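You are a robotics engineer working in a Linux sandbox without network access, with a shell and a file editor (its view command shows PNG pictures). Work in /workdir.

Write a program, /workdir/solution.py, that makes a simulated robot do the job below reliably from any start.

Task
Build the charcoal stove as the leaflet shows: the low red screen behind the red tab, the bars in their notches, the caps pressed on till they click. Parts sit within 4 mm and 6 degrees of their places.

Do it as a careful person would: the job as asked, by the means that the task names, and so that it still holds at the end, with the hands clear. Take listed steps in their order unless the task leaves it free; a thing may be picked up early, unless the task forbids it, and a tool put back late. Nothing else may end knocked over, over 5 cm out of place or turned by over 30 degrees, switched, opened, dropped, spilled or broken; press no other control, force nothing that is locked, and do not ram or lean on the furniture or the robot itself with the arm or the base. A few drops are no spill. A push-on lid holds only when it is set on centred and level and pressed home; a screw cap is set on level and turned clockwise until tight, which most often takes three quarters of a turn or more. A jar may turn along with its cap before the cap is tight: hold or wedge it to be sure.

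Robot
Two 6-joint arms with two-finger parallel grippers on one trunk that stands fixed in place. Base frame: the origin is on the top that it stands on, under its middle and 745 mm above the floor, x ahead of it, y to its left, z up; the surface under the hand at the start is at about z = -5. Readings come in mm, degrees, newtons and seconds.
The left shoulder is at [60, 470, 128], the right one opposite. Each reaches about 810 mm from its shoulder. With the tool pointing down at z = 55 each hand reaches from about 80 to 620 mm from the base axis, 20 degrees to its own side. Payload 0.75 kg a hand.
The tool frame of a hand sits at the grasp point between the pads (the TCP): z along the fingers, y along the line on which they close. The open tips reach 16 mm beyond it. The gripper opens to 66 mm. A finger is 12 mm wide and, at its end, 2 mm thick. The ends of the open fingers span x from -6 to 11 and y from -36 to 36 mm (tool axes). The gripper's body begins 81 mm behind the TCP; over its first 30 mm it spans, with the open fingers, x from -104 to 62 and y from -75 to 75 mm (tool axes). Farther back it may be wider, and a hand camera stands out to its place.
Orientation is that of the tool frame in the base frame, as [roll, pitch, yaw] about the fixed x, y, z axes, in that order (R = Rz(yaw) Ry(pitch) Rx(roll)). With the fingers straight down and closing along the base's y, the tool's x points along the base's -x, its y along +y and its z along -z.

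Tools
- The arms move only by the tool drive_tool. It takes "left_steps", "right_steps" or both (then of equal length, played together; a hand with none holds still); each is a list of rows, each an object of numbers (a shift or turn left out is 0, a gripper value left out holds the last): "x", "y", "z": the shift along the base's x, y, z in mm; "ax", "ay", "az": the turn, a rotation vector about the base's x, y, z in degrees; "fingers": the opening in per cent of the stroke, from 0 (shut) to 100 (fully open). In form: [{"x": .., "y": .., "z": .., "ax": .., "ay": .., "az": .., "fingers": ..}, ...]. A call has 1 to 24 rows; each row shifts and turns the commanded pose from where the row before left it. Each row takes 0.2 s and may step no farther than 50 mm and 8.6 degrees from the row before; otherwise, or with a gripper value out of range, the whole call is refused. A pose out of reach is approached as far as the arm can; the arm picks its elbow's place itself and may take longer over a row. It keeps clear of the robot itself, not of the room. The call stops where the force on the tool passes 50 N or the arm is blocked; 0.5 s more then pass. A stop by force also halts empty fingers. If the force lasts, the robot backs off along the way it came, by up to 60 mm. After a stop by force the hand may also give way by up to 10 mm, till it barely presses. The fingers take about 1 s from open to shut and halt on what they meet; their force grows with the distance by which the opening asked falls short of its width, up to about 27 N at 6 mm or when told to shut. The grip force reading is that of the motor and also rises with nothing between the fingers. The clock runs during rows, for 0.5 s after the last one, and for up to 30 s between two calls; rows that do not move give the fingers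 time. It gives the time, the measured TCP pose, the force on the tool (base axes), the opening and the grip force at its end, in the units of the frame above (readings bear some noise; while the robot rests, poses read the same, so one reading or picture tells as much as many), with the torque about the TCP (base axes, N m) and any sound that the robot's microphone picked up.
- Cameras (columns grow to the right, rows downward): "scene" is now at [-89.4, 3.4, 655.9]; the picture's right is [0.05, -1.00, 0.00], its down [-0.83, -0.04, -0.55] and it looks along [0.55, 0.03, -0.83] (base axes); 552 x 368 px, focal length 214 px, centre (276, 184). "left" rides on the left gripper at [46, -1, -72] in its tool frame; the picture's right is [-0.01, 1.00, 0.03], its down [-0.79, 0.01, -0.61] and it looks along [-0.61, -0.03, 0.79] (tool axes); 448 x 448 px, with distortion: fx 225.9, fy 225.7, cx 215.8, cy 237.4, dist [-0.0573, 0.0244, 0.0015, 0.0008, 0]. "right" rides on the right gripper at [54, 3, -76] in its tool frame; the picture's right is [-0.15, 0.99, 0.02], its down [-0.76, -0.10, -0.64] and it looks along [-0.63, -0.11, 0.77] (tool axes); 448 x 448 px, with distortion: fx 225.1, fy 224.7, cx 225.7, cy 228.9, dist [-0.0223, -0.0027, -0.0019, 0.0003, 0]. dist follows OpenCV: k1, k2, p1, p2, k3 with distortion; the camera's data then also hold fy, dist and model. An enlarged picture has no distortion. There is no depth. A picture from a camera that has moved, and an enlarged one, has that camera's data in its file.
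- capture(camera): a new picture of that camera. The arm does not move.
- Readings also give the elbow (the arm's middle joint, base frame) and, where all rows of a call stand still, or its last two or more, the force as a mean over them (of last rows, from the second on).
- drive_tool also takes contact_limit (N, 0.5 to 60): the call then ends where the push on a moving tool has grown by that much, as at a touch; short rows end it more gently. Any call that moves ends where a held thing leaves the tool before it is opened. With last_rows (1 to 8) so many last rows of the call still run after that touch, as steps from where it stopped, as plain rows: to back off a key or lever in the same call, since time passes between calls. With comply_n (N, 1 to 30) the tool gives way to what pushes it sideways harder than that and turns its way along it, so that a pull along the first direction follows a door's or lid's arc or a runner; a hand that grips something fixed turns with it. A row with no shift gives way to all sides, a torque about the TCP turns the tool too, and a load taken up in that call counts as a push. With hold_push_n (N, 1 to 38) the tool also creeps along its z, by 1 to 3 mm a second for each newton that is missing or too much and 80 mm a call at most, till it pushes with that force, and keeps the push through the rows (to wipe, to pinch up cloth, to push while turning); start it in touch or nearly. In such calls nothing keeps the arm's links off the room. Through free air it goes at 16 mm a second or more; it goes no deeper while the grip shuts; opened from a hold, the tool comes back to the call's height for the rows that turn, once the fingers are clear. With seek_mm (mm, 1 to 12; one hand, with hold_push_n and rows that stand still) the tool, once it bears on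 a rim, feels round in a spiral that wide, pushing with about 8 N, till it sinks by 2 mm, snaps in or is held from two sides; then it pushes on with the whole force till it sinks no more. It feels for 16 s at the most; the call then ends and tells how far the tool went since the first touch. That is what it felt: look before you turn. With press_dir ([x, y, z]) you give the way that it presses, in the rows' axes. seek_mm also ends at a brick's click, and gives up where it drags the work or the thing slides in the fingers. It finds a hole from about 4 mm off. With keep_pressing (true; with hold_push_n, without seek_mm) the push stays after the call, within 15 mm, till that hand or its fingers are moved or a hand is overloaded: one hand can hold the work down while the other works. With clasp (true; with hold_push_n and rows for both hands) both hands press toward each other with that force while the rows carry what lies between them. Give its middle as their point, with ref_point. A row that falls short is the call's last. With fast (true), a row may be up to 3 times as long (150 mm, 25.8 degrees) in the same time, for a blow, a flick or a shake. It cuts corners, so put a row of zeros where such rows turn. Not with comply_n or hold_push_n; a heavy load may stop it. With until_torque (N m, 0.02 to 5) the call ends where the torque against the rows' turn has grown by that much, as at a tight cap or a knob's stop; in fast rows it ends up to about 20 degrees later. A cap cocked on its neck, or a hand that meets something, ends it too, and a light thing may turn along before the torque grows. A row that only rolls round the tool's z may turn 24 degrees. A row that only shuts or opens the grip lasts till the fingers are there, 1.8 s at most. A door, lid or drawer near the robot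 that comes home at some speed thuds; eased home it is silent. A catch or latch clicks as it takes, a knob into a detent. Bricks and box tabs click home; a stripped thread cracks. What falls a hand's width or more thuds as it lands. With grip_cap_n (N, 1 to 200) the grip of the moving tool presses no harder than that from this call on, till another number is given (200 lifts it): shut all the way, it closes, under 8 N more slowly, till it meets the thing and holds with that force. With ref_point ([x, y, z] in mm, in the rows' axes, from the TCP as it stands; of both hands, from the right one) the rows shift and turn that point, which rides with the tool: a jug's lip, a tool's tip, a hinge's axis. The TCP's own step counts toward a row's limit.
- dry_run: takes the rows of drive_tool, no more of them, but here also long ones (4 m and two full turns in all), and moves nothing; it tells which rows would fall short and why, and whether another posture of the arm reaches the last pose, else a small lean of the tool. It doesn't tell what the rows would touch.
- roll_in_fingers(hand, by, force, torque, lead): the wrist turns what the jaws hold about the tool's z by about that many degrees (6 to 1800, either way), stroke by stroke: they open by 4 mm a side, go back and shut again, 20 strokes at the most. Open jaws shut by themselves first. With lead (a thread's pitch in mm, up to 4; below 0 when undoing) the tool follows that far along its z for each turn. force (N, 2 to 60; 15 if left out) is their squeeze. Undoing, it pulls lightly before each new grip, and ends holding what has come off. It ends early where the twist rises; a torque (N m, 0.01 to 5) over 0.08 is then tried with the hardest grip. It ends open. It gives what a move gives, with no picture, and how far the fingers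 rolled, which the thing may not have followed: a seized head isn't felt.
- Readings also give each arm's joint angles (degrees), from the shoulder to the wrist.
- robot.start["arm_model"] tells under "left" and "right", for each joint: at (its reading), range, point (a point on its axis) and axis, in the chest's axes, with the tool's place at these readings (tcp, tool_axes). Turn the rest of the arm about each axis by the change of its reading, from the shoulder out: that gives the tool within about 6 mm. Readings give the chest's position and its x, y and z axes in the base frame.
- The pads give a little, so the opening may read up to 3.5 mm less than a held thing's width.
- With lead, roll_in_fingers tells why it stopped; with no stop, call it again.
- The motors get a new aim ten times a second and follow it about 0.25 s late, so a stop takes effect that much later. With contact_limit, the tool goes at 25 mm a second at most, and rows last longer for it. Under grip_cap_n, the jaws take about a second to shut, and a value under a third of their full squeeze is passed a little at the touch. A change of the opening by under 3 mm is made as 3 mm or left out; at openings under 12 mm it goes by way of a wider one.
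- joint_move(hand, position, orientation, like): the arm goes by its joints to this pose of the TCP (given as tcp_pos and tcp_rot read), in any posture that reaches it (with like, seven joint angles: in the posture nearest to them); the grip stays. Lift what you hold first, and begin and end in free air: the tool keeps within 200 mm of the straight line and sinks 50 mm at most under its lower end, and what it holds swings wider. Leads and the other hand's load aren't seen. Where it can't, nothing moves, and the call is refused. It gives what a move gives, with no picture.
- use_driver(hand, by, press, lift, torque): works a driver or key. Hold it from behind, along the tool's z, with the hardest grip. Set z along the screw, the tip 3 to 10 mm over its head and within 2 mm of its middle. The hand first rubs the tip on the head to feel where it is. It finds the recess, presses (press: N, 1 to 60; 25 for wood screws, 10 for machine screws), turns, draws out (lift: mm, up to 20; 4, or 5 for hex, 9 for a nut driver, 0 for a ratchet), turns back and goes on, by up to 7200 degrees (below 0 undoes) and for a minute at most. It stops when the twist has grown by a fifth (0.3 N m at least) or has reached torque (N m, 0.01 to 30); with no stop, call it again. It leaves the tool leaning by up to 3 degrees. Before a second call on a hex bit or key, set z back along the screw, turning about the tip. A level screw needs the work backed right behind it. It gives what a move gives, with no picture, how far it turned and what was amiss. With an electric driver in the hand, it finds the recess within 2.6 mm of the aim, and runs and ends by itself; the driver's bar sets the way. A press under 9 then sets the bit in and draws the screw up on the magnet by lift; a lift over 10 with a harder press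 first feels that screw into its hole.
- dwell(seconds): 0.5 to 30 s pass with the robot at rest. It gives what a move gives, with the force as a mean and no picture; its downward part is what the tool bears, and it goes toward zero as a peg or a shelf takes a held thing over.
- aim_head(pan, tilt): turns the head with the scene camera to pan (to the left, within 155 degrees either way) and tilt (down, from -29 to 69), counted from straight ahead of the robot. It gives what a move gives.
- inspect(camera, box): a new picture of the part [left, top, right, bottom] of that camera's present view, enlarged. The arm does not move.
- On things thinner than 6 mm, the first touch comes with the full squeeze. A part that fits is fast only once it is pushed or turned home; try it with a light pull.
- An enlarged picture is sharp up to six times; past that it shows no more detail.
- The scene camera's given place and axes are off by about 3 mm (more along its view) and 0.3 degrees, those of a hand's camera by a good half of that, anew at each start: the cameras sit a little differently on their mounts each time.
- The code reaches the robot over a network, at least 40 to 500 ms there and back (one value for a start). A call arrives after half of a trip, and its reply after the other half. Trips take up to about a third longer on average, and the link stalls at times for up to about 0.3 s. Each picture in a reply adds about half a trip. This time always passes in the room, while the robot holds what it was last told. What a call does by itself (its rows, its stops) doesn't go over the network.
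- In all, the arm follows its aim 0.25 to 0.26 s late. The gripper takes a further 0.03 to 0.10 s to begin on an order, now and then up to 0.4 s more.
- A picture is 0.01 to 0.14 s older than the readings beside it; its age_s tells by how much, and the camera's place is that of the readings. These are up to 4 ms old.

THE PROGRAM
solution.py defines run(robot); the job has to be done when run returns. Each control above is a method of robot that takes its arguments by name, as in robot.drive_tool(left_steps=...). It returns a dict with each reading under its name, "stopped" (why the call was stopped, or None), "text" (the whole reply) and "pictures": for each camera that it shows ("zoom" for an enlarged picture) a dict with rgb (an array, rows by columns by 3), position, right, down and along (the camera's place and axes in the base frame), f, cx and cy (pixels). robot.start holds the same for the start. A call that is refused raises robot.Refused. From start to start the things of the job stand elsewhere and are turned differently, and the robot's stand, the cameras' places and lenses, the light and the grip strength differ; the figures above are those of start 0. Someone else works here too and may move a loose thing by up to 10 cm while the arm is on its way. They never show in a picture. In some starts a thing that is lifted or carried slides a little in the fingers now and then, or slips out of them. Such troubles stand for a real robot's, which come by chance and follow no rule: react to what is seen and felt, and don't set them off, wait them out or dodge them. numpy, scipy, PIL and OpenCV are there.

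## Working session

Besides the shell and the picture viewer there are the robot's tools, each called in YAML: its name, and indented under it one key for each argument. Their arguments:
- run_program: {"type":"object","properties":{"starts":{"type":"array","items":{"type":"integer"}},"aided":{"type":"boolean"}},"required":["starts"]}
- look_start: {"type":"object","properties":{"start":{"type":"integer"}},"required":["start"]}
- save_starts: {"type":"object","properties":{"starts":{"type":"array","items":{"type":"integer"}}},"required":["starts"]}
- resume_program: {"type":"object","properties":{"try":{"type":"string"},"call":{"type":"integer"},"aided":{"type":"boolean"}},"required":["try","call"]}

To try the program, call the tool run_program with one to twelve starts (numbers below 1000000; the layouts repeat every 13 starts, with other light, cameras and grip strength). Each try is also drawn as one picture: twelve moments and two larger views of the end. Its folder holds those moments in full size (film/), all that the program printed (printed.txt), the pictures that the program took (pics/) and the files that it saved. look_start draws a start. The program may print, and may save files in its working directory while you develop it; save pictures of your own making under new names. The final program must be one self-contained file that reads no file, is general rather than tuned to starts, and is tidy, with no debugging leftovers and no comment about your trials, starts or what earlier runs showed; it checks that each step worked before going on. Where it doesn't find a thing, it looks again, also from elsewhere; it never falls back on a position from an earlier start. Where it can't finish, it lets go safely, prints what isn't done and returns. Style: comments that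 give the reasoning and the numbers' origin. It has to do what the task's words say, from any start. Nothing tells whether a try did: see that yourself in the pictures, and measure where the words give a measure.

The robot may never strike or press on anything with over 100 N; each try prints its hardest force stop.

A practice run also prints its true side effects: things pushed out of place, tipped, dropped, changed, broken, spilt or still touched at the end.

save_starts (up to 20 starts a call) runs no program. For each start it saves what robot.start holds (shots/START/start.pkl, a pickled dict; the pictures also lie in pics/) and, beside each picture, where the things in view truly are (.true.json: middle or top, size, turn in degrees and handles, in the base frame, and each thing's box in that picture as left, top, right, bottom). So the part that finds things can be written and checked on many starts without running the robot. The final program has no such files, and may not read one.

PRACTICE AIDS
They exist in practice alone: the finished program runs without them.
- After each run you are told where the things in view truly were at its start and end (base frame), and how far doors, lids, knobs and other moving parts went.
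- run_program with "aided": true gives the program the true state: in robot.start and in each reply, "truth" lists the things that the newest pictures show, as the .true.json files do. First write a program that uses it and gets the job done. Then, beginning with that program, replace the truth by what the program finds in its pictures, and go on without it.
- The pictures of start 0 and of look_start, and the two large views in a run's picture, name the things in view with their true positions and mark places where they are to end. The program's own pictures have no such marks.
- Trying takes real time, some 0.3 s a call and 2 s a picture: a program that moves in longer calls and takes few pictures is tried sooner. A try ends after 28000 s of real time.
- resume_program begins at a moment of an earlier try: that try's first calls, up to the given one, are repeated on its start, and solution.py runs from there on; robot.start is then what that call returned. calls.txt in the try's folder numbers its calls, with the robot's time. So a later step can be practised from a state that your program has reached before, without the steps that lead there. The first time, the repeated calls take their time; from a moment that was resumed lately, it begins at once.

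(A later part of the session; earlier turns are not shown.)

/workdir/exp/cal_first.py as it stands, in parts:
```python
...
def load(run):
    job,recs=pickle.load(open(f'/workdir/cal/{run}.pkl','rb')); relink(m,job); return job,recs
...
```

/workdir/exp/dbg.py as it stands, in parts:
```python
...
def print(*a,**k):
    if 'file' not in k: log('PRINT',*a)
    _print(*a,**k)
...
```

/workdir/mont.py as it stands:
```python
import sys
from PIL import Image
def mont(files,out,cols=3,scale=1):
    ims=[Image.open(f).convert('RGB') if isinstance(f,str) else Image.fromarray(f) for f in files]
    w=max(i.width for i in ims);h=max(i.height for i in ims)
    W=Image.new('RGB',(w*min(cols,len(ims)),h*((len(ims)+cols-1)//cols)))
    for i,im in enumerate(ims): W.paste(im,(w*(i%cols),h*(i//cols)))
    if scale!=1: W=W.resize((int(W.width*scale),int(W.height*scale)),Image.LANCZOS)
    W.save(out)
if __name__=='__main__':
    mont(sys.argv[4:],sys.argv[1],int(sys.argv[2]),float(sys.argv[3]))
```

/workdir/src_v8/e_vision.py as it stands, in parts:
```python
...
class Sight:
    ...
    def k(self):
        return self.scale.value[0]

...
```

View /workdir/runs/034_start141/film.png

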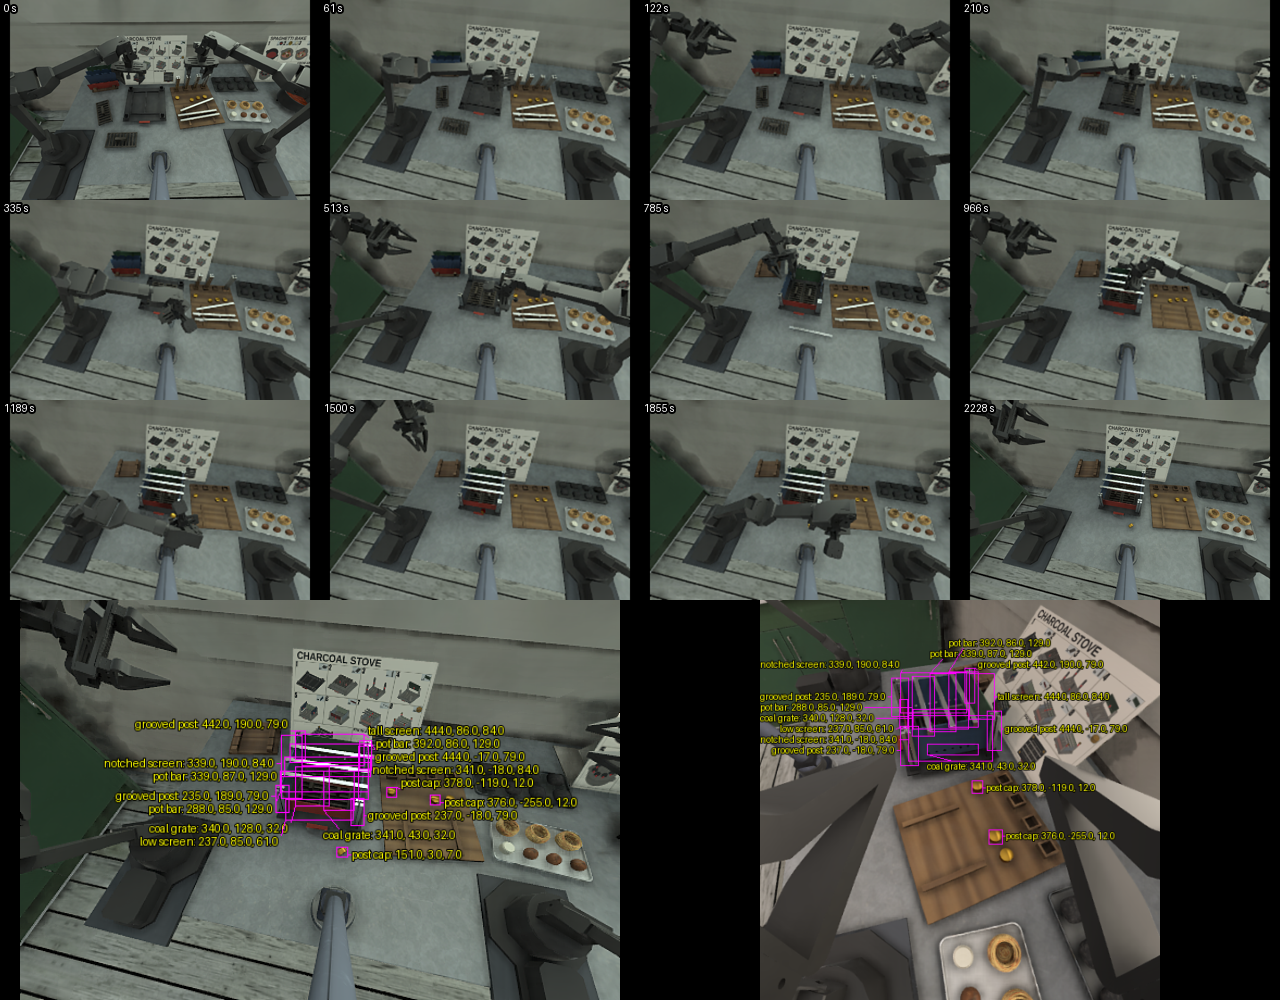

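```bash
cd /workdir && awk '/^\[679\]/{f=1} f' runs/034_start141/log.txt | grep -v "\] stock \|fit#" | cut -c1-220 | sed -n 22,110p; grep "placed\|plan" runs/034_start141/log.txt | cut -c1-200 | head -30; grep "stock post" runs/034_start141/log.txt | tail -4; ls runs/034_start141/dbg | sed -n 200,210p
```

```text
[710] inhand [-1. 0.1 2.9 0.1 3.6 -0.1] 0.93 misfit [7. 2.5 43.2 7. 2.4 45.9] est-true [-1.4 -0.5 0.8] yaw -17.5 tilt 4.3/1
[711] mv lT n=6 [-6.8 -2.4 -27.8] err [8.6 4.7 16.5] [0.6 -0.9 -0.] F [-1. -9. -0.] w 24.8
[714] inhand [0.1 0.1 -0.1 0.1 0.3 -0.] 0.96 misfit [8.9 4.8 32.6 8.9 4.8 33.5] est-true [-0.5 -1.1 0.4] yaw -17.4 tilt 1.4/2
[715] mv lT n=4 [-8.9 -4.8 2.1] err [8. 3.9 21.] [0.2 -0.8 0.5] F [-1. -2. -7.] w 24.8
[716] mv lT n=2 [-7.9 -3.9 -28.] err [8.6 4. 22.6] [-0. -0.7 0.2] F [-1. -2. 2.] w 24.8
[719] inhand [-0.2 0.1 0.2 -0. -0.5 0.] 0.86 misfit [8.5 3.8 50.8 8.4 3.9 50.8] est-true [-1. -1.1 1.2] yaw -17.2 tilt 0.4/3
[720] mv lT n=5 [-8.4 -3.9 2.] err [8.4 3.8 20.8] [-0. -0.8 -0.1] F [-0. -2. -6.] w 24.8
[721] mv lT n=2 [-8.4 -3.8 -28.] err [8.5 3. 22.9] [-0.5 -0.7 0.1] F [-1. -3. 4.] w 24.8
[724] inhand [0.4 0.3 -0.9 -0.1 -0.1 0.1] 0.94 misfit [9.8 3.4 67.9 9.8 3.5 68.] est-true [0.4 -0.5 0.3] yaw -17.3 tilt 0.9/2
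[725] mv lT n=6 [-9.9 -3.5 2.1] err [8.8 3.5 21.5] [-0. -0.6 0.] F [-1. -2. -6.] w 24.8
[726] mv lT n=2 [-8.7 -3.5 -28.] err [8.5 3.2 23.8] [-0.5 -0.6 0.] F [0. -2. 4.] w 24.8
[729] inhand [0.3 -0.2 -1.2 -0. -2.9 -0.] 0.87 misfit [8.9 3.9 87. 8.9 3.8 85.2] est-true [0.5 -0.1 -0.5] yaw -17.5 tilt 2.7/2
[730] mv lT n=6 [-9.1 -4. 1.8] err [8.8 3.4 25.6] [-0.3 -0.5 0.2] F [0. -0. -5.] w 24.8
[731] mv lT n=1 [-8.8 -3.4 -28.] err [8.1 3.6 22.9] [-0.2 -0.8 0.4] F [-0. -1. 3.] w 24.8
[734] inhand [-0. -0.1 0.5 0. 1.9 -0.] 0.82 misfit [8. 3.6 108.4 7.8 3.8 110.1] est-true [0.5 0.8 -0.3] yaw -17.0 tilt 2.7/1
[735] mv lT n=6 [-7.8 -3.8 2.3] err [8.9 3.7 21.2] [0.1 -0.9 0.] F [-0. -3. -6.] w 24.8
[736] mv lT n=2 [-8.8 -3.7 -27.9] err [8.7 4.1 21.7] [-0.2 -0.9 0.3] F [-0. -3. 3.] w 24.8
[739] inhand [0.1 -0.1 -0.5 0. -1.8 -0.] 0.89 misfit [9. 4.1 126.3 8.9 4.2 125.5] est-true [0.5 0.2 -0.7] yaw -17.2 tilt 1.2/1
[740] mv lT n=5 [-9.1 -4.2 1.9] err [8.2 3.9 21.8] [-0.1 -0.5 0.3] F [0. -2. -5.] w 24.8
[741] mv lT n=2 [-8.2 -3.9 -28.] err [8.3 4.4 20.9] [0. -0.9 0.4] F [-0. -6. 3.] w 24.8
[744] inhand [-0. -0. 0. 0.1 -0.1 -0.] 0.87 misfit [8.4 4.5 142.5 8.2 4.7 143.] est-true [0.9 0.7 -0.8] yaw -18.0 tilt 0.8/1
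[745] mv lT n=5 [-8.3 -4.6 2.1] err [7.9 3.8 22.5] [0.1 -0.6 0.2] F [1. 0. -5.] w 24.8
[746] mv lT n=2 [-7.8 -3.8 -27.9] err [7.8 3.4 21.2] [-0. -0.6 0.3] F [-1. -5. 2.] w 24.8
[749] inhand [-0.1 -0. 0.1 0.1 0.2 -0.] 0.91 misfit [7.9 3.4 160.4 7.7 3.5 160.8] est-true [0.4 0.5 0.1] yaw -17.1 tilt 0.7/1
[750] mv lT n=5 [-7.8 -3.5 2.1] err [8. 3.1 23.2] [-0.4 -0.7 0.3] F [-0. 1. -6.] w 24.8
[751] TEXT ['heard: thud']
[752] PRINT Setback: the left hand cannot reach that far
[754] mv l n=34 [107.6 360.6 179.4] err [9. 2.7 20.7] [0.4 0.4 -0.2] F [6. -0. 4.] w 42.8
[775] time 1216.0 1407.32 171.82
[775] candidate cap [221.4 60.9 21.7] [-0.1 0. -1.] 367 0.83
[775] candidate cap [221. 58.6 26.7] [-0. -0.9 0.4] 290 0.52
[775] candidate cap [221.4 58.9 24.8] [0.2 -0.8 0.6] 256 0.67
[775] candidate cap [220.8 58.9 24.2] [-0.2 0.6 -0.8] 369 0.55
[775] candidate cap [221.5 60.7 24.5] [-0.1 0. 1.] 277 0.76
[775] candidate cap [222.7 61.7 22.] [0.6 0.6 -0.5] 310 0.52
[775] candidate cap [220.5 62.2 24.4] [-0.5 0.8 0.4] 270 0.55
[778] candidate cap [221. 60.7 21.8] [-0.1 -0. -1.] 858 0.96
[778] candidate cap [221.3 60.7 24.7] [0.1 0. 1.] 653 0.95
[778] hunted cap [222.1 60.7 29.9] [-0.1 -0. -1.] est-true [0. 0.7 0.2] yaw 11.8 tilt 172.4/172
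[780] mv l n=25 [41.1 -259.6 -136.2] err [9. 2.6 20.8] [0.3 -0.1 0.4] F [-9. 10. -8.] w 65.8
[781] candidate cap [221.5 60.8 21.] [-0.1 -0. -1.] 184 0.85
[781] candidate cap [230.1 61.7 11.1] [0.5 0. -0.9] 142 0.77
[781] candidate cap [233.1 62.4 5.7] [-0.5 -0.1 0.8] 37 1.0
[781] candidate cap [244.2 60.1 15.4] [0.4 -0.8 0.5] 46 0.67
[781] candidate cap [227.1 60.7 25.9] [0.8 0. -0.6] 187 0.68
[781] candidate cap [231.1 63.5 8.7] [-0.1 0.7 0.7] 56 0.56
[784] candidate cap [221. 60.8 21.8] [-0.1 0. -1.] 597 0.92
[784] candidate cap [221.3 60.8 24.6] [0.1 -0. 1.] 478 0.91
[784] hunted cap [222.1 60.8 29.8] [-0.1 0. -1.] est-true [0. 0.8 0.2] yaw 11.7 tilt 172.1/172
[784] plan back left cap -> way station left [222. 61. 30.] 60 [0 0 8] 120 2.5 16 15.91
[786] mv l n=32 [-153.8 -39.1 -214.3] err [19.3 10.4 139.9] [44.4 -31.9 -70.5] F [-1. -1. 4.] w 65.8
[787] seen [0.2 -0.3 -0.3 -0.3 -0.1 -0.3] est-true [-0.2 1. 0.4] yaw 12.0 tilt 172.4/172
[791] mv l n=41 [7.2 -14.2 -160.8] err [15.5 11.3 137.1] [45.5 -31.6 -70.] F [-1. 0. 3.] w 42.8
[795] mv l n=64 [0.1 -13.7 -149.3] err [15.8 8.1 139.4] [44.8 -31.6 -69.5] F [0. 1. 4.] w 42.8
[799] mv l n=66 [-15.8 -8.1 -139.4] err [12.9 6.6 137.9] [44.6 -31.7 -69.4] F [-1. 1. 4.] w 42.8
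[803] mv l n=66 [-12.9 -6.6 -137.9] err [12.6 5. 137.9] [44.4 -31.8 -69.3] F [-2. -1. 4.] w 42.8
[805] mv l n=5 [-32.7 34.7 27.1] err [15.6 10.3 129.9] [44.7 -30.8 -70.6] F [4. -8. 4.] w 42.8
[805] PRINT Setback: the fingers do not get round the cap
[808] mv l n=27 [57. 248.6 47.6] err [-42.3 -92.8 83.8] [18.1 -132.8 -44.4] F [2. 0. 4.] w 42.8
[827] time 1362.2 1634.23 273.57
[827] candidate cap [221.2 60.9 21.4] [-0.1 -0. -1.] 238 0.87
[827] candidate cap [221.2 60.9 21.4] [-0.1 -0. -1.] 238 0.88
[827] candidate cap [221.4 61. 21.6] [-0.1 0. -1.] 242 0.87
[827] candidate cap [223.4 61.1 24.2] [0.5 0.1 -0.9] 235 0.68
[827] candidate cap [220.5 59.9 24.2] [-0.4 -0.8 0.5] 176 0.76
[827] candidate cap [223.4 60.9 23.9] [0.4 0. -0.9] 229 0.66
[827] candidate cap [220.4 59.8 24.4] [-0.5 -0.7 0.5] 177 0.74
[827] candidate cap [221.1 60.8 25.] [-0.1 -0. 1.] 189 0.82
[827] candidate cap [221. 61.7 21.4] [-0. 0.6 -0.8] 226 0.59
[830] candidate cap [221.1 60.8 21.6] [-0.1 0. -1.] 565 0.96
[830] candidate cap [221.4 60.8 24.5] [0.1 -0. 1.] 441 0.95
[830] hunted cap [222.2 60.8 29.7] [-0.1 0. -1.] est-true [0.1 0.8 0.] yaw -9.3 tilt 172.2/172
[832] mv l n=17 [41.3 -107.3 -210.8] err [-47.7 -41.1 163.] [0.2 -33.8 -78.7] F [-3. 7. -10.] w 65.8
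[833] candidate cap [221.3 60.8 21.5] [-0.1 -0. -1.] 275 0.88
[833] candidate cap [221.3 60.8 21.4] [-0.1 -0. -1.] 275 0.88
[833] candidate cap [221.3 60.8 21.4] [-0.1 -0. -1.] 275 0.88
[833] candidate cap [222.2 61.2 20.4] [0. 0.1 -1.] 280 0.81
[833] candidate cap [224.8 61.2 21.6] [0.5 0.1 -0.9] 260 0.78
[833] candidate cap [222.1 60.6 23.6] [-0.2 0.1 1.] 195 0.83
[833] candidate cap [223.1 60.9 23.9] [-0.5 -0. 0.9] 189 0.78
[833] candidate cap [218.4 60.4 27.3] [-0.2 -0. -1.] 280 0.79
[833] candidate cap [222.8 59.3 22.1] [0.6 -0.6 -0.4] 245 0.61
[833] candidate cap [220.8 59.5 24.6] [0.3 -0.9 -0.4] 248 0.6
[833] candidate cap [224.1 64.5 50.2] [0.9 0.2 0.5] 177 0.53
[836] candidate cap [221.1 60.8 21.6] [-0.1 -0. -1.] 1046 0.92
[836] candidate cap [221.5 60.8 24.4] [0.1 0. 1.] 806 0.91
[836] hunted cap [222.2 60.9 29.7] [-0.1 -0. -1.] est-true [0.2 0.8 -0.] yaw -9.3 tilt 172.2/172
[836] plan back left cap -> way station left [222. 61. 30.] 74 [0 0 8] 120 2.5 16 16.48
[839] mv l n=32 [-46.3 -49.6 -345.6] err [11.1 -7.1 97.2] [72.5 -18.7 -34.] F [1. 8. 1.] w 65.8
[88] plan right grate -> right grate left [277. 338. -7.] 0 [0 0 29] 0 6 20 0.15
[111] placed 0.93 [1.1 0.5 -0.4 1.2 0.3 -0.] None est-true [-0.7 0.6 -1.1] yaw 0.8 tilt 0.2/0
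[111] plan left grate -> left grate left [107. 199. -7.] 0 [0 0 29] 0 6 20 0.0
[136] placed 0.9 [0.6 -1.1 -0.2 0.6 -1.1 -0.5] None est-true [-1.6 0.5 -1.1] yaw -0.2 tilt 0.1/0
[136] plan back left post -> way station right [465. -244. 3.] 16 [0 0 70] 0 5 18 0.0
[162] placed 0.94 [-0.4 -0.1 -0.6 -0.7 -0.1 -0.6] None est-true [-0.5 -0.1 -1.3] yaw 0.7 tilt 0.0/0
[162] plan back left post -> back left post left [149. -0. -7.] 16 [0 0 70] 0 5 18 0.0
[188] placed 0.96 [0.5 -0.2 -0.7 0.5 -0.2 -0.7] None est-true [-1.4 1.3 -1.9] yaw 0.7 tilt 0.1/0
[188] plan back right post -> back right post right [474. -307. 3.] 16 [0 0 70] -30 5 18 3.68
[215] placed 0.97 [0.9 -0.4 -1.2 0.9 -0.5 -1.3] None est-true [0. 0.5 -2.4] yaw -0.2 tilt 0.2/0
[215] plan front left post -> way station right [457. -180. 3.] 18 [0 0 70] 0 5 18 0.02
[239] placed 0.91 [-0.1 1.2 -0.5 0.1 1.3 -0.6] None est-true [-1. -0.7 -1.3] yaw 0.3 tilt 0.1/0
[239] plan front left post -> front left post left [150. 1. -7.] 16 [0 0 70] 0 5 18 0.0
[265] placed 0.95 [-0.1 -0.1 -0.8 -0. 0. -0.8] None est-true [-1.8 0.5 -1.9] yaw 1.2 tilt 0.1/0
[265] plan front right post -> front right post right [448. -117. 2.] 18 [0 0 70] -12 5 18 0.29
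[291] placed 0.92 [-0.1 0.1 -0.5 0.1 0.3 -0.5] None est-true [-0.6 -0.1 -1.7] yaw -0.6 tilt 0.1/0
[291] plan back tall screen -> back tall screen left [585. 400. 5.] 16 [0. 0. 73.] 22 5 18 1.46
[329] placed 0.94 [1.5 0.8 0.4 1.1 0.8 0.5] None est-true [-0.7 1.8 -0.2] yaw -0.1 tilt 0.1/0
[329] plan right notched screen -> right notched screen left [509. 385. 5.] 16 [0. 0. 73.] 38 5 18 5.11
[367] placed 0.9 [0.2 -1.2 0.4 0.2 0. 0.4] None est-true [-0.3 0.6 -0.3] yaw 0.4 tilt 0.1/0
[367] plan left notched screen -> left notched screen left [548. 393. 5.] 16 [0. 0. 73.] 12 5 18 0.08
[405] placed 0.89 [0.4 1. 0.4 0.4 0.2 0.6] None est-true [-0.3 0.6 -0.3] yaw 0.5 tilt 0.1/0
[405] plan front low screen -> front low screen left [470. 377. 5.] 16 [0. 0. 28.] 0 5 18 0.68
[441] placed 0.96 [0.7 -0.6 0.5 1.2 -0.6 0.1] None est-true [0.4 0.9 -0.6] yaw 0.5 tilt 0.2/0
[441] plan back bar -> way station right [261. -227. 11.] 2 [0. 0. 6.] 0 5 14 0.31
[462] placed 0.99 [-0.6 0.4 -1. 0.1 0.4 0.1] None est-true [0.8 0.4 -1.5] yaw -0.2 tilt 0.7/0
[462] plan back bar -> back bar left [120. 0. -7.] 0 [0. 0. 6.] 0 5 14 0.45
[493] placed 0.95 [1.1 0.2 0.5 0.7 0.1 -0.4] None est-true [0.6 1.4 -0.8] yaw -0.3 tilt 3.0/0
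[493] plan middle bar -> way station right [232. -238. 11.] 2 [0. 0. 6.] 0 5 14 0.31
[518] placed 0.98 [-0.7 -0. -1. -0.9 -0. -0.1] None est-true [1.2 -0. -1.8] yaw 0.0 tilt 0.6/0
[88] stock post [457. -180.4 2.5] 1718 0.75 0.89 est-true [1. 1.5 -1.3] yaw 0.2 tilt 0.1/0
[88] stock post [465.3 -243.6 3.3] 1351 0.83 0.0 est-true [0.2 1.4 -0.6] yaw 0.6 tilt 0.2/0
[88] stock post [474.5 -307.1 3.2] 1179 0.77 0.0 est-true [0.3 1.9 -0.6] yaw -0.5 tilt 0.2/0
[775] stock post [442.2 191.4 10.5] 429 0.61 0.81 est-true [0.7 1.2 -2.3] yaw 0.4 tilt 0.4/0
200.jpg
201.jpg
202.jpg
203.jpg
204.jpg
205.jpg
206.jpg
207.jpg
208.jpg
209.jpg
210.jpg
```

```bash
cd /workdir && cat exp/dbg.py; cat src/d_arm.py
```

```text
import os, pickle, json, time, sys, types
from PIL import Image
np.set_printoptions(precision=1,suppress=True,linewidth=220)
DBG=dict(n=0,calls=0,t=0,robot=None,save=True,t0=time.time(),cmd={},moves=[])
def log(*a):
    with open('log.txt','a') as f: print(' '.join(' '.join([f"[{DBG['calls']}]"]+[str(round(float(x),2) if isinstance(x,(float,np.floating)) else x) for x in a]).split()).replace('[ ','[').replace(' ]',']'),file=f)
def overlay(sight,view,things,scale=1):
    im=cv2.resize(view.rgb,None,fx=scale,fy=scale,interpolation=cv2.INTER_CUBIC) if scale!=1 else view.rgb.copy()
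    im=(255*(im/255.)**.7).astype(np.uint8)
    if scale==1: im[~view.free&(cv2.dilate(view.free.astype(np.uint8),np.ones((3,3)))>0)]=(0,120,255)
    for t in sight.traces([view],things,600):
        o,s=view.edges_across(t.pixels,t.normals,4)
        ok=((s*(abs(o)<np.clip(.4*t.zoom,1.1,2.5)[:,None])).max(1)>.2)&(view.edge_distance(t.pixels,t.normals)<3.5)
        for p,g,z in zip(((t.pixels+.5)*scale).astype(int),ok,t.zoom):
            r=2 if z>3 else 1
            im[p[1]:p[1]+r,p[0]:p[0]+r]=(0,255,0) if g else (255,0,255)
    return im
def debug_fit(sight,views,things,quality,z,ok):
    if views[0].rgb.shape[0]>500 or not DBG['save']: return
    DBG['n']+=1; os.makedirs('dbg',exist_ok=True)
    ims=[overlay(sight,v,things) for v in views]
    im=np.hstack([np.pad(i,((0,448-i.shape[0]),(0,0),(0,0))) for i in ims])
    cv2.putText(im,f"{DBG['n']} c{DBG['calls']} {things[0].shape.name} {quality:.2f} {'ok' if ok else 'FAIL'}",(4,14),0,.5,(255,255,0),1)
    Image.fromarray(im).save(f"dbg/{DBG['n']:03d}.jpg",quality=92,subsampling=0)
    log(f"   fit#{DBG['n']}",'+'.join(t.shape.name for t in things),'+'.join(sight.names[v.camera] for v in views),f"q={quality:.2f} zz={z@z:.1f}",'' if ok else 'FAIL')
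class Spy:
    def __init__(s,robot):
        for nm in ('<run_path>',):
            m=types.ModuleType(nm); m.__dict__.update(globals()); sys.modules[nm]=m
        if DBG.get('record',True): pickle.dump(('start',{},robot.start),open('record.pkl','wb'))
        DBG['robot']=robot; s.start=robot.start; DBG['truth']=robot.start.get('truth')
    @property
    def Refused(s): return DBG['robot'].Refused
    def __getattr__(s,name):
        if name.startswith('__'): raise AttributeError(name)
        def f(**k):
            r=getattr(DBG['robot'],name)(**k); DBG['calls']+=1
            if DBG.get('record',True): pickle.dump((name,k,r),open('record.pkl','ab'))
            if r.get('truth'): DBG['truth']=r['truth']; DBG['truths']=(DBG.get('truths',[])+[r['truth']])[-30:]
            DBG['t']=r.get('time_s',DBG['t'])
            if r.get('stopped'): log('STOP',DBG['t'],r['stopped'])
            extra=r.get('text','').split('head pan, tilt')[-1].split('\n')[1:]
            if name=='drive_tool' and extra and not r.get('stopped'): log('TEXT',extra)
            if name=='drive_tool': DBG['moves'].append((DBG['calls'],k,{a:b for a,b in r.items() if a not in('pictures','truth')}))
            return r
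        return f
def checkpoint(job,name,**extra):
    pickle.dump((job,DBG['calls'],DBG['n'],extra),open(f'state_{name}.pkl','wb')); log('CHECKPOINT',name)
    pickle.dump(DBG['moves'],open('moves.pkl','wb'))
def restore(robot,path):
    Spy(robot); job,DBG['calls'],DBG['n'],extra=pickle.load(open(path,'rb'))
    by={s.name:s for s in (BASE,BOARD,GRATE,POST,CAP,BAR,*SCREENS)}
    for t in list(job.belief.index)+job.seats+[e for e in extra.values() if isinstance(e,Thing)]:
        if getattr(t,'shape',None): t.shape=by.get(t.shape.name,t.shape)
    return job,extra
def vs_truth(job,p):
    tr=DBG.get('truth')
    if not tr: return ''
    tr=tr['things'] if isinstance(tr,dict) else tr
    b=np.array([p.shape.bulk[:,0].min(0),p.shape.bulk[:,1].max(0)])
    c=apply(p.pose,b.mean(0)*job.k); l=[t for t in tr if t['name'].endswith(p.shape.name)]
    if not l: return ''
    t=min(l,key=lambda t:norm(c-t['centre']))
    return f"est-true {c-t['centre']} yaw {wrap(yaw_of(p.pose)-t['yaw'],90):.1f} tilt {angle(p.pose[:3,2],Z):.1f}/{t.get('tilt')}"
class Replay:
    Refused=RuntimeError
    def __init__(s,path,skip=0):
        s.f=open(path,'rb'); s.start=pickle.load(s.f)[2]; DBG['record']=False
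        for _ in range(skip): pickle.load(s.f)
    def __getattr__(s,name):
        def f(**k):
            n,_,r=pickle.load(s.f); assert n==name,(n,name); return r
        return f
def debug_move(arm,T0,path,touching):
    G=arm.pose_at(path[-1]); T=arm.pose
    log(f"      mv {arm.side[0]}{touching if isinstance(touching,str) else 'T' if touching else ''} n={len(path)}",(G[:3,3]-T0[:3,3]).round(1),'err',(T[:3,3]-G[:3,3]).round(1),rotvec(T[:3,:3]@G[:3,:3].T).round(1),'F',np.round(arm.reading[arm.side+'_force']),'w',arm.opening)

_print=print
def print(*a,**k):
    if 'file' not in k: log('PRINT',*a)
    _print(*a,**k)
def debug_stock(job,views,suspect):
    if not DBG['save']: return
    n=DBG['calls']; os.makedirs('dbg',exist_ok=True)
    for v in views: Image.fromarray(v.rgb).save(f'dbg/stock{n}_{job.sight.names[v.camera]}.jpg',quality=90)
    pickle.dump((job,suspect,[(v.rgb,v.f,v.centre+.5,v.camera) for v in views],DBG.get('truths')),open(f'stock{n}.pkl','wb'))
    pickle.dump(DBG['moves'],open('moves.pkl','wb'))
    log('time',DBG['t'],time.time()-DBG['t0'],time.process_time())
import ctypes; ctypes.CDLL('libc.so.6').mallopt(-3,2000000)

def debug_cap(job,seat,views):
    b=job.belief; saved=b.save(); cap,post=seat.part,seat.parent; out=[]
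    near=[s.part for s in job.seats if s.part and s.shape in SCREENS]
    for steps in ([[cap]],[[cap,post]],[[post]+near,[cap]],[[cap,post,job.base]]):
        q=[job.sight.fit(views,t) for t in steps]
        out.append(f"{job.misfit(cap,seat)[:,2].mean():.2f}/{min(q):.2f}"); b.restore(saved)
    log('capheight',seat in job.clicked,*out)
# ----------------------------------------------------------------------------
# The arms
# ----------------------------------------------------------------------------
DOWN = np.diag([-1.0, 1.0, -1.0])  # fingers straight down, closing along the base's y
STROKE = 66.0
TIP = 16.0  # the fingertips beyond the TCP
PAUSE = {"x": 0}  # a row in which the arm catches up


class Trouble(Exception):
    """A step did not work out."""


def wedge(a, b):
    """Corners of the solid between two cross sections (z, x from, x to, y from, y to)."""
    return np.array([[x, y, z] for z, *r in (a, b) for x in r[:2] for y in r[2:]], float)


# The hand in the tool frame, from the robot's data sheet and its pictures.
FINGER = [wedge((TIP, -6, 6, 0, 2), (-46, -24, 24, 1.5, 26)), wedge((-46, -25, 25, 1.5, 29), (-81, -20, 20, 3, 30))]
PALM = [wedge((z0, x0, x1, -y, y), (z1, x0, x1, -y, y)) for x0, x1, y, z0, z1 in (
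    (-36, 36, 75, -104, -81),  # the fingers' rail
    (-104, -55, 25, -140, -85),  # the bracket opposite the camera
    (-60, 25, 25, -150, -100),  # the motor
    (-25, 25, 32, -215, -150),  # the wrist
    (38, 70, 14, -95, -62))]  # the camera
FINGER_SKIN = np.vstack([skin(FINGER[0], 9), skin(FINGER[1], 15)])
PALM_SKIN = np.vstack([skin(solid, 17) for solid in PALM])


def both_fingers(points, opening):
    return [(points + Y * opening / 2) * [1, side, 1] for side in (-1, 1)]


def camera_pose(picture):
    u, _, v = np.linalg.svd(np.array([picture["right"], picture["down"], picture["along"]], float).T)
    return pose(picture["position"], u @ v)


class Lag:
    """How far each joint rests short of its command, learnt as the arm moves.

    It is the sum of a sag under weight, a constant, and friction against the
    way the joint last moved, of which a part grows with the weight.
    """

    SCATTER = np.array([0.1, 0.15, 0.23, 0.16, 0.22, 0.2])  # degrees, from call to call

    def __init__(self):
        # Per joint: sag per metre of lever, constant, friction per metre, plain friction; measured, in degrees.
        self.terms = np.array([[0, 0, 0, 0.12], [2.5, 0, 1.5, 0.08], [1.4, 0, 0.2, 0.28],
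                               [2.8, 0, 0, 0.1], [1.8, 0, 0, 0.13], [0, 0, 0, 0.13]])
        self.cov = np.zeros((6, 4, 4))
        self.loosen([0.35, 0.2, 0.25, 0.04])

    def loosen(self, sd):
        self.cov = self.cov + np.diag(np.square(sd))

    @staticmethod
    def factors(levers, heading):
        return np.c_[levers, np.ones(6), heading * abs(levers), heading * np.ones(6)]

    def expect(self, levers, heading):
        return (self.factors(levers, heading) * self.terms).sum(1)

    def learn(self, levers, heading, lag, which):
        f = self.factors(levers, heading)
        cf = np.einsum("jab,jb->ja", self.cov, f)
        sd = np.sqrt((f * cf).sum(1) + self.SCATTER ** 2)
        gain = cf * (which / sd ** 2)[:, None]
        self.terms = self.terms + gain * (lag - self.expect(levers, heading)).clip(-2 * sd, 2 * sd)[:, None]
        self.cov = self.cov - gain[:, :, None] * cf[:, None]


class Arm:
    """An arm whose true joint angles are its readings plus offsets found by sight."""

    # What the offsets leave unexplained, in mm and degrees; it changes over about 150 mm of travel.
    SLOP, SLOP_RANGE = np.array([0.3, 0.3, 0.3, 0.07, 0.07, 0.07]), 150.0
    GIVE = np.array([0.3, 0.16, 0.14, 0.5, 0.6, 0.0])  # degrees per N m, measured by pressing on the table

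    def __init__(self, robot, side, belief):
        self.robot, self.side, self.belief = robot, side, belief
        model = robot.start["arm_model"][side]
        _, shoulder, _, elbow, _, wrist, _ = np.array(model["point"])
        self.sign = np.sign(model["axis"][0][2])
        self.shoulder = shoulder + robot.start["chest position"]
        self.lengths = norm(elbow - shoulder), norm(wrist - elbow), norm(model["tcp"] - wrist)
        self.crook = angle(elbow - shoulder, Z) * np.sign((elbow - shoulder)[:2] @ (wrist - shoulder)[:2]) - model["at"][1]
        self.range = np.delete(np.array(model["range"]), 2, axis=0)  # the third entry is no joint
        self.range[4, 0] = 8  # the wrist stays bent one way, clear of its singular pose
        self.reading = robot.start
        self.q = self.read_joints()
        self.load, self.sound, self.touching = None, None, False
        self.lag = Lag()
        self.guess_command()
        self.offsets = belief.reset(Unknown(np.zeros(6)), [0.7, 0.8, 1.0, 2.2, 2.2, 2.5])
        self.stand = belief.reset(Unknown(pose(self.shoulder)), [3, 3, 3, 0.45, 0.45, 0.1])
        self.slop = belief.reset(Unknown(pose()), self.SLOP)
        lens = robot.start["pictures"][side]
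        mount = inv(self.read_pose()) @ camera_pose(lens)
        self.camera = belief.reset(Thing(None, mount, self), [1.5, 1.5, 2.0, 0.25, 0.25, 0.25])
        # A resting hand waits high up at its side, out of the head's sight lines, and watches the table's middle.
        dip = 14 + np.arctan(lens["cy"] / lens["f"]) / DEG  # the picture's top passes over a screen held above the stove
        hand = np.sign(self.shoulder[1])
        lookout = pose((260, 410 * hand, 450), turn(Z * -78 * hand) @ turn(Y * (90 + dip)) @ turn(Z * -90))
        self.parked = self.joints(lookout @ inv(mount))

    def guess_command(self):
        """Rows count from the robot's commanded pose, which it never tells: it is about one sag above the tool."""
        self.aim, self.heading = self.q, np.zeros(6)  # the readings last aimed at, and from which side
        self.command, self.free_moves = self.command_for(self.aim, self.heading), 0

    def read_pose(self):
        rpy = self.reading[self.side + "_tcp_rot"]
        return pose(self.reading[self.side + "_tcp_pos"], Rotation.from_euler("xyz", rpy, degrees=True).as_matrix())

    def read_joints(self):
        """The pose is read more finely than the angles, but tells them badly while the elbow is nearly straight."""
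        angles, q = np.delete(self.reading[self.side + "_joint angles"], 2), self.joints(self.read_pose())
        return q if q is not None and abs(q - angles).max() < 0.8 else angles

    @property
    def opening(self):
        return self.reading[self.side + "_grip_width"]

    @property
    def pose(self):
        """The best guess of where the tool truly is."""
        return self.pose_at(self.q)

    @property
    def footing(self):
        """From where the arm is said to stand to where it stands."""
        return self.stand.value @ pose(-self.shoulder)

    def pose_at(self, q):
        return self.footing @ self.chain(q + self.offsets.value)[0] @ self.slop.value

    def levers(self, q=None):
        q = self.q if q is None else q
        _, points, axes = self.chain(q + self.offsets.value)
        return {self.offsets: np.c_[np.cross(apply(self.footing, points), axes), axes] * DEG,
                self.stand: twists(self.stand.value), self.slop: twists(self.pose_at(q))}

    def chain(self, q):
        """The tool's pose, and a point on each joint's axis with that axis."""
        upper, fore, hand = self.lengths
        swing = turn(Z * self.sign * q[0])
        elbow = self.shoulder + upper * (swing @ turn(Y * (q[1] + self.crook)))[:, 2]
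        forearm = swing @ turn(Y * (q[1] + q[2])) @ turn(Z * self.sign * q[3])
        wrist = elbow + fore * forearm[:, 2]
        R = forearm @ turn(Y * q[4]) @ turn(Z * self.sign * q[5])
        axes = [Z * self.sign, swing[:, 1], swing[:, 1], forearm[:, 2] * self.sign, forearm[:, 1], R[:, 2] * self.sign]
        return pose(wrist + hand * R[:, 2], R), np.array([self.shoulder] * 2 + [elbow] + [wrist] * 3), np.array(axes)

    def joints(self, T):
        """The elbow-up joint angles for a tool pose, None beyond the arm's length."""
        upper, fore, hand = self.lengths
        wrist = T[:3, 3] - hand * T[:3, 2] - self.shoulder
        d = norm(wrist)
        if not 60 < d < upper + fore - 0.5:
            return None
        swing = np.arctan2(wrist[1], wrist[0]) / DEG
        lean = np.arctan2(norm(wrist[:2]), wrist[2])
        lift = (lean - np.arccos((upper ** 2 + d * d - fore ** 2) / (2 * upper * d))) / DEG - self.crook
        slope = (lean + np.arccos((fore ** 2 + d * d - upper ** 2) / (2 * fore * d))) / DEG
        W = (turn(Z * swing) @ turn(Y * slope)).T @ T[:3, :3]
        roll, bend, spin = np.arctan2([W[1, 2], norm(W[:2, 2]), W[2, 1]], [W[0, 2], W[2, 2], -W[2, 0]]) / DEG
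        return np.array([self.sign * swing, lift, slope - lift, self.sign * roll, bend, self.sign * spin])

    def solve(self, T, spare=1.0):
        """The readings at which the tool truly has this pose, None without so many degrees to spare."""
        q = self.joints(inv(self.footing) @ T @ inv(self.slop.value))
        if q is None or q[2] < self.crook + 8 + 3 * spare:  # a nearly straight elbow moves in jerks
            return None
        q = q - self.offsets.value
        return q if ((q > self.range[:, 0] + spare) & (q < self.range[:, 1] - spare)).all() else None

    def solids(self):
        """Corners of convex solids that cover hand and arm, in the room."""
        shoulder, _, elbow, wrist, *_ = apply(self.footing, self.chain(self.q + self.offsets.value)[1])
        hand = [s for solid in FINGER for s in both_fingers(solid, self.opening)] + PALM
        cube = corners(box((-1, 1), (-1, 1), (-1, 1)))
        links = [(elbow, wrist, 28), (shoulder, elbow, 45), (shoulder - 100 * Z, shoulder, 50)]
        return [apply(self.pose, s) for s in hand] + [np.vstack([a + r * cube, b + r * cube]) for a, b, r in links]

    def drive(self, rows):
        """Send rows, 24 to a call. Any stop is trouble."""
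        before = self.q
        for i in range(0, len(rows), 24):
            self.reading = self.robot.drive_tool(**{self.side + "_steps": rows[i:i + 24]})
            for sound in re.findall(r"\b(snap|click|pop)", self.reading["text"].partition("heard:")[2]):
                self.sound = sound
            if self.reading["stopped"]:
                break
        self.q = self.read_joints()
        d = offset(self.chain(before)[0], self.read_pose())
        kept = np.exp(-(norm(d[:3]) + 3 * norm(d[3:])) / self.SLOP_RANGE)
        self.slop.value = between(pose(), self.slop.value, kept)
        self.belief.fade(self.slop, kept)
        self.belief.loosen(self.slop, self.SLOP * np.sqrt(1.1 - kept ** 2))
        if self.reading["stopped"]:
            self.guess_command()
            raise Trouble(self.reading["stopped"])

    def outreach(self, q):
        """How far out from the shoulder the hand's weight is."""
        T, points, _ = self.chain(q)
        return norm(((2 * points[3] + T[:3, 3]) / 3 - self.shoulder)[:2])

    def weight_levers(self, q):
        """The lever, in metres, with which the hand's weight bears on each joint; a load adds its share."""
        T, points, axes = self.chain(q)
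        weight = np.array([(2 * points[3] + T[:3, 3]) / 3] * 3 + [T[:3, 3]] * 3)
        heft = self.load.shape.heft if self.load else 0
        return (np.cross(weight - points + heft * (T[:3, 3] - points), Z) * axes).sum(1) / 1000

    def command_for(self, q, heading):
        return self.chain(q + self.lag.expect(self.weight_levers(q), heading))[0]

    def rows_to(self, T):
        d = np.r_[T[:3, 3] - self.command[:3, 3], rotvec(T[:3, :3] @ self.command[:3, :3].T)]
        n = int(max(norm(d[:3]) / 48, norm(d[3:]) / 8.4)) + 1  # a row's limits
        self.command = T
        return [dict(zip(("x", "y", "z", "ax", "ay", "az"), (d / n).tolist())) for _ in range(n)]

    def line(self, A, B, step):
        """Readings along the straight way from pose A to B, a row's step apart; None if out of reach."""
        d = offset(A, B)
        n = int(max(norm(d[:3]), 5 * norm(d[3:])) / step) + 1
        path = [self.solve(nudged(A, d * (i + 1) / n)) for i in range(n)]
        return None if any(q is None for q in path) else path

    def follow(self, path, touching=False):
        """Go through these readings. Touching, the arm may stay behind them and presses instead."""
        T0 = self.pose  #DBG
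        start, rows = self.q, []
        for goal in path:
            # A joint that need not move is commanded to the middle of its friction, where scatter does not stir it.
            moves = abs(goal - self.aim) > [0.02, 0.03, 0.05, 0.05, 0.05, 0.08]
            self.aim, self.heading = np.where(moves, goal, self.aim), np.where(moves, np.sign(goal - self.aim), self.heading)
            rows += self.rows_to(self.command_for(self.aim, self.heading))
        self.drive(rows + [PAUSE])
        levers = self.weight_levers(self.q)
        self.lag.loosen([0, 0.2 * np.sqrt(min(1, 0.03 + norm(self.q - start) / 60)), 0, 0])
        self.free_moves += not touching
        if not touching and self.free_moves <= 3:  # the first moves in free air correct the guessed command
            self.command = between(self.command, self.command_for(self.q, self.heading), 1 / self.free_moves)
        elif not touching and not self.touching:
            short = self.aim - self.q
            self.lag.learn(levers, self.heading, self.lag.expect(levers, self.heading) + short, self.heading != 0)
        debug_move(self, T0, path, touching)  #DBG
        self.touching = touching
        if not touching:
            self.aim, self.heading = self.q, np.zeros(6)

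    def straight(self, *poses, step=12.0, touching=False):
        """Go through these poses in straight lines."""
        path, last = [], self.pose_at(self.aim)
        for T in poses:
            piece = self.line(last, T, step)
            if piece is None:
                raise Trouble(f"the {self.side} hand cannot reach that far")
            path, last = path + piece, T
        self.follow(path, touching)

    def miss(self, T):
        """How far the tool is from T, in mm; a degree counts as 2 mm."""
        d = offset(self.pose, T)
        return max(norm(d[:3]), 2 * norm(d[3:]))

    def approach(self, T, run_up, within, tries=4):
        """Come to T. Friction makes small corrections erratic, so after a miss the tool takes a new run-up."""
        self.straight(T, step=7)
        for _ in range(tries - 1):
            if self.miss(T) > within:
                self.straight(shifted(T, run_up), T, step=7)

    def press(self, newtons):
        """Bear straight down on what the last move touched: each joint is bent by its share of the force."""
        T, points, axes = self.chain(self.aim)
        torques = (np.cross(points - T[:3, 3], Z * newtons) * axes).sum(1) / 1000
        start, goal = self.command, self.command_for(self.aim + self.GIVE * torques, self.heading)
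        self.drive([row for t in np.linspace(0.25, 1, 4) for row in self.rows_to(between(start, goal, t))] + [PAUSE])
        debug_move(self, self.pose, [self.aim], f"P{newtons}")  #DBG

    def fingers(self, opening):
        self.drive([{"fingers": float(np.clip(100 * opening / STROKE, 0, 100))}, PAUSE])
```

```bash
cd /workdir && awk '/^\[69[5-9]\]/{f=1} f' runs/034_start141/log.txt | grep -v "\] stock \|fit#" | cut -c1-200 | head -16; python3 mont.py /tmp/a.png 1 1 runs/034_start141/dbg/205.jpg runs/034_start141/dbg/207.jpg runs/034_start141/dbg/208.jpg
```

```text
[697] inhand [0.1 0. -0.1 -0. -0.4 0.] 0.84 misfit [6.3 -0.4 9.1 6.4 -0.4 9.7] est-true [0.4 1.4 -1.] yaw -18.0 tilt 1.0/1
[698] mv l n=6 [-6.3 0.2 18.9] err [0.3 0.9 -1.5] [-0.1 0. 0.2] F [3. -1. -6.] w 24.8
[699] mv l n=2 [0.1 0.3 -10.5] err [0.6 0.9 -0.6] [-0.1 -0. -0.2] F [1. -1. 4.] w 24.8
[700] mv lT n=6 [-0.6 -0.9 -16.7] err [2.6 -2. 10.2] [-1.2 -1.3 -0.1] F [0. 2. 12.] w 24.8
[703] inhand [0. 0. 0.1 0. 0.4 -0.] 0.83 misfit [2.6 -0.8 8.8 2.6 -0.9 10.2] est-true [0.8 1.7 -1.9] yaw -17.2 tilt 0.7/1
[704] mv l n=6 [-2.5 0.6 19.] err [-1. -0.5 -2.2] [0.2 0. 0.] F [2. -1. -8.] w 24.8
[704] PRINT Trying again: the cap does not go in
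[705] mv lT n=3 [0. -0.1 16.] err [-0.6 0.6 -2.1] [-0.1 -0.1 0.] F [2. -2. -7.] w 24.8
[707] mv l n=32 [-293.7 -196.6 -161.6] err [8.3 3.9 22.9] [-0.1 -0.7 -0.1] F [1. 15. 1.] w 24.8
[710] inhand [-1. 0.1 2.9 0.1 3.6 -0.1] 0.93 misfit [7. 2.5 43.2 7. 2.4 45.9] est-true [-1.4 -0.5 0.8] yaw -17.5 tilt 4.3/1
[711] mv lT n=6 [-6.8 -2.4 -27.8] err [8.6 4.7 16.5] [0.6 -0.9 -0.] F [-1. -9. -0.] w 24.8
[714] inhand [0.1 0.1 -0.1 0.1 0.3 -0.] 0.96 misfit [8.9 4.8 32.6 8.9 4.8 33.5] est-true [-0.5 -1.1 0.4] yaw -17.4 tilt 1.4/2
[715] mv lT n=4 [-8.9 -4.8 2.1] err [8. 3.9 21.] [0.2 -0.8 0.5] F [-1. -2. -7.] w 24.8
[716] mv lT n=2 [-7.9 -3.9 -28.] err [8.6 4. 22.6] [-0. -0.7 0.2] F [-1. -2. 2.] w 24.8
[719] inhand [-0.2 0.1 0.2 -0. -0.5 0.] 0.86 misfit [8.5 3.8 50.8 8.4 3.9 50.8] est-true [-1. -1.1 1.2] yaw -17.2 tilt 0.4/3
[720] mv lT n=5 [-8.4 -3.9 2.] err [8.4 3.8 20.8] [-0. -0.8 -0.1] F [-0. -2. -6.] w 24.8
```

View /tmp/a.png

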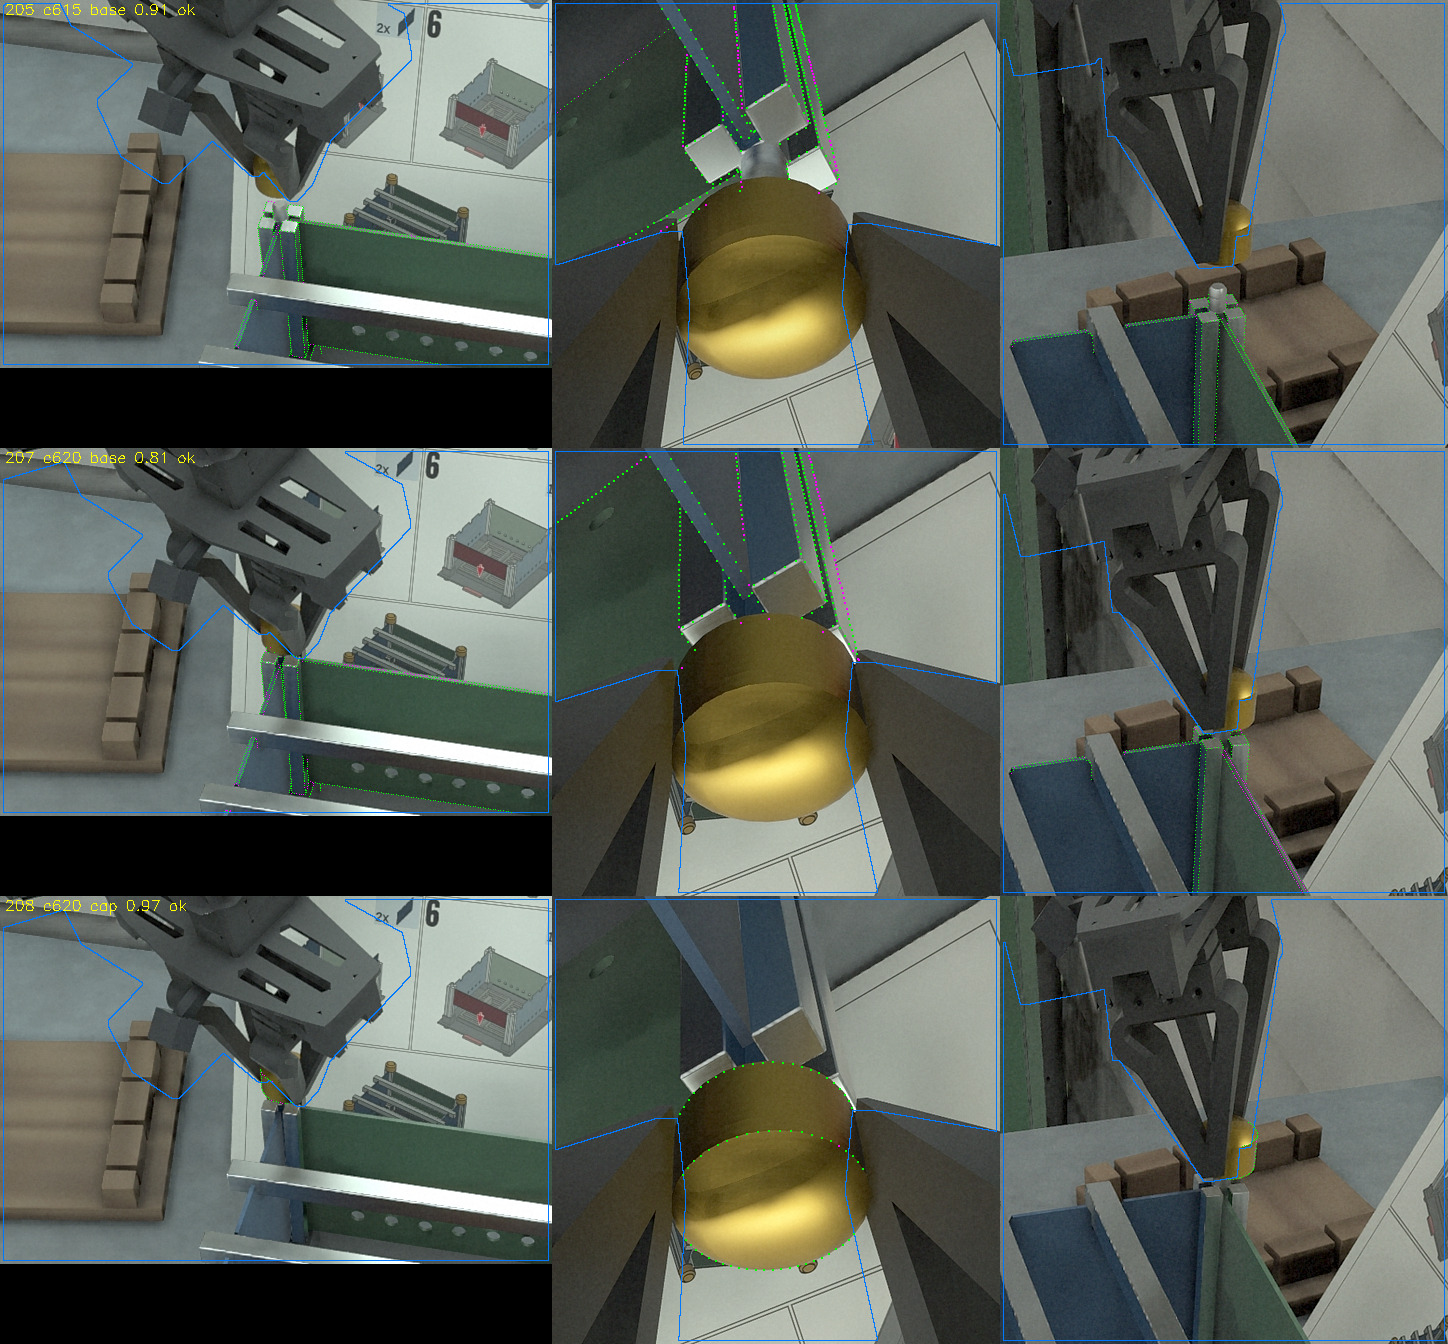

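```bash
cd /workdir && cat > exp/t141.py <<'E'
import pickle,numpy as np,sys
np.set_printoptions(precision=1,suppress=True,linewidth=200)
f=open('/workdir/runs/034_start141/record.pkl','rb'); n=-1
while True:
    try: name,k,r=pickle.load(f)
    except EOFError: break
    n+=1
    if 610<=n<=708 and name=='inspect' and k['camera']=='left':
        tr=r['truth']; tr=tr['things'] if isinstance(tr,dict) else tr
        cap=[t for t in tr if 'cap' in t['name'] and t['centre'][2]>100]; post=[t for t in tr if t['name']=='grooved post' and t['centre'][0]>400 and t['centre'][1]>150]
        if cap and post: print(n,np.subtract(cap[0]['centre'],post[0]['centre']),cap[0].get('tilt'),post[0]['centre'],post[0].get('tilt'),np.array(r['left_joint angles']))
    if n in (705,706,707,785,786): print(n,name,np.array(r['left_joint angles']),r['left_tcp_pos'],r['left_tcp_rot'],r['time_s'],len(k['left_steps']),repr(r['text'][:150]))
    if n>790: break
E
python3 exp/t141.py; python3 - <<'E'
import pickle
s=pickle.load(open('/workdir/runs/034_start141/record.pkl','rb'))[2]
print(s['arm_model']['left']['range'])
E
```

```text
[[-175.0, 175.0], [-104.0, 70.0], [0.0, 0.0], [2.0, 178.0], [-175.0, 175.0], [-105.0, 126.0], [-175.0, 175.0]]Traceback (most recent call last):
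  File "/workdir/exp/t141.py", line 11, in <module>
    if cap and post: print(n,np.subtract(cap[0]['centre'],post[0]['centre']),cap[0].get('tilt'),post[0]['centre'],post[0].get('tilt'),np.array(r['left_joint angles']))
                                                                                                                                               ~^^^^^^^^^^^^^^^^^^^^^
KeyError: 'left_joint angles'
```

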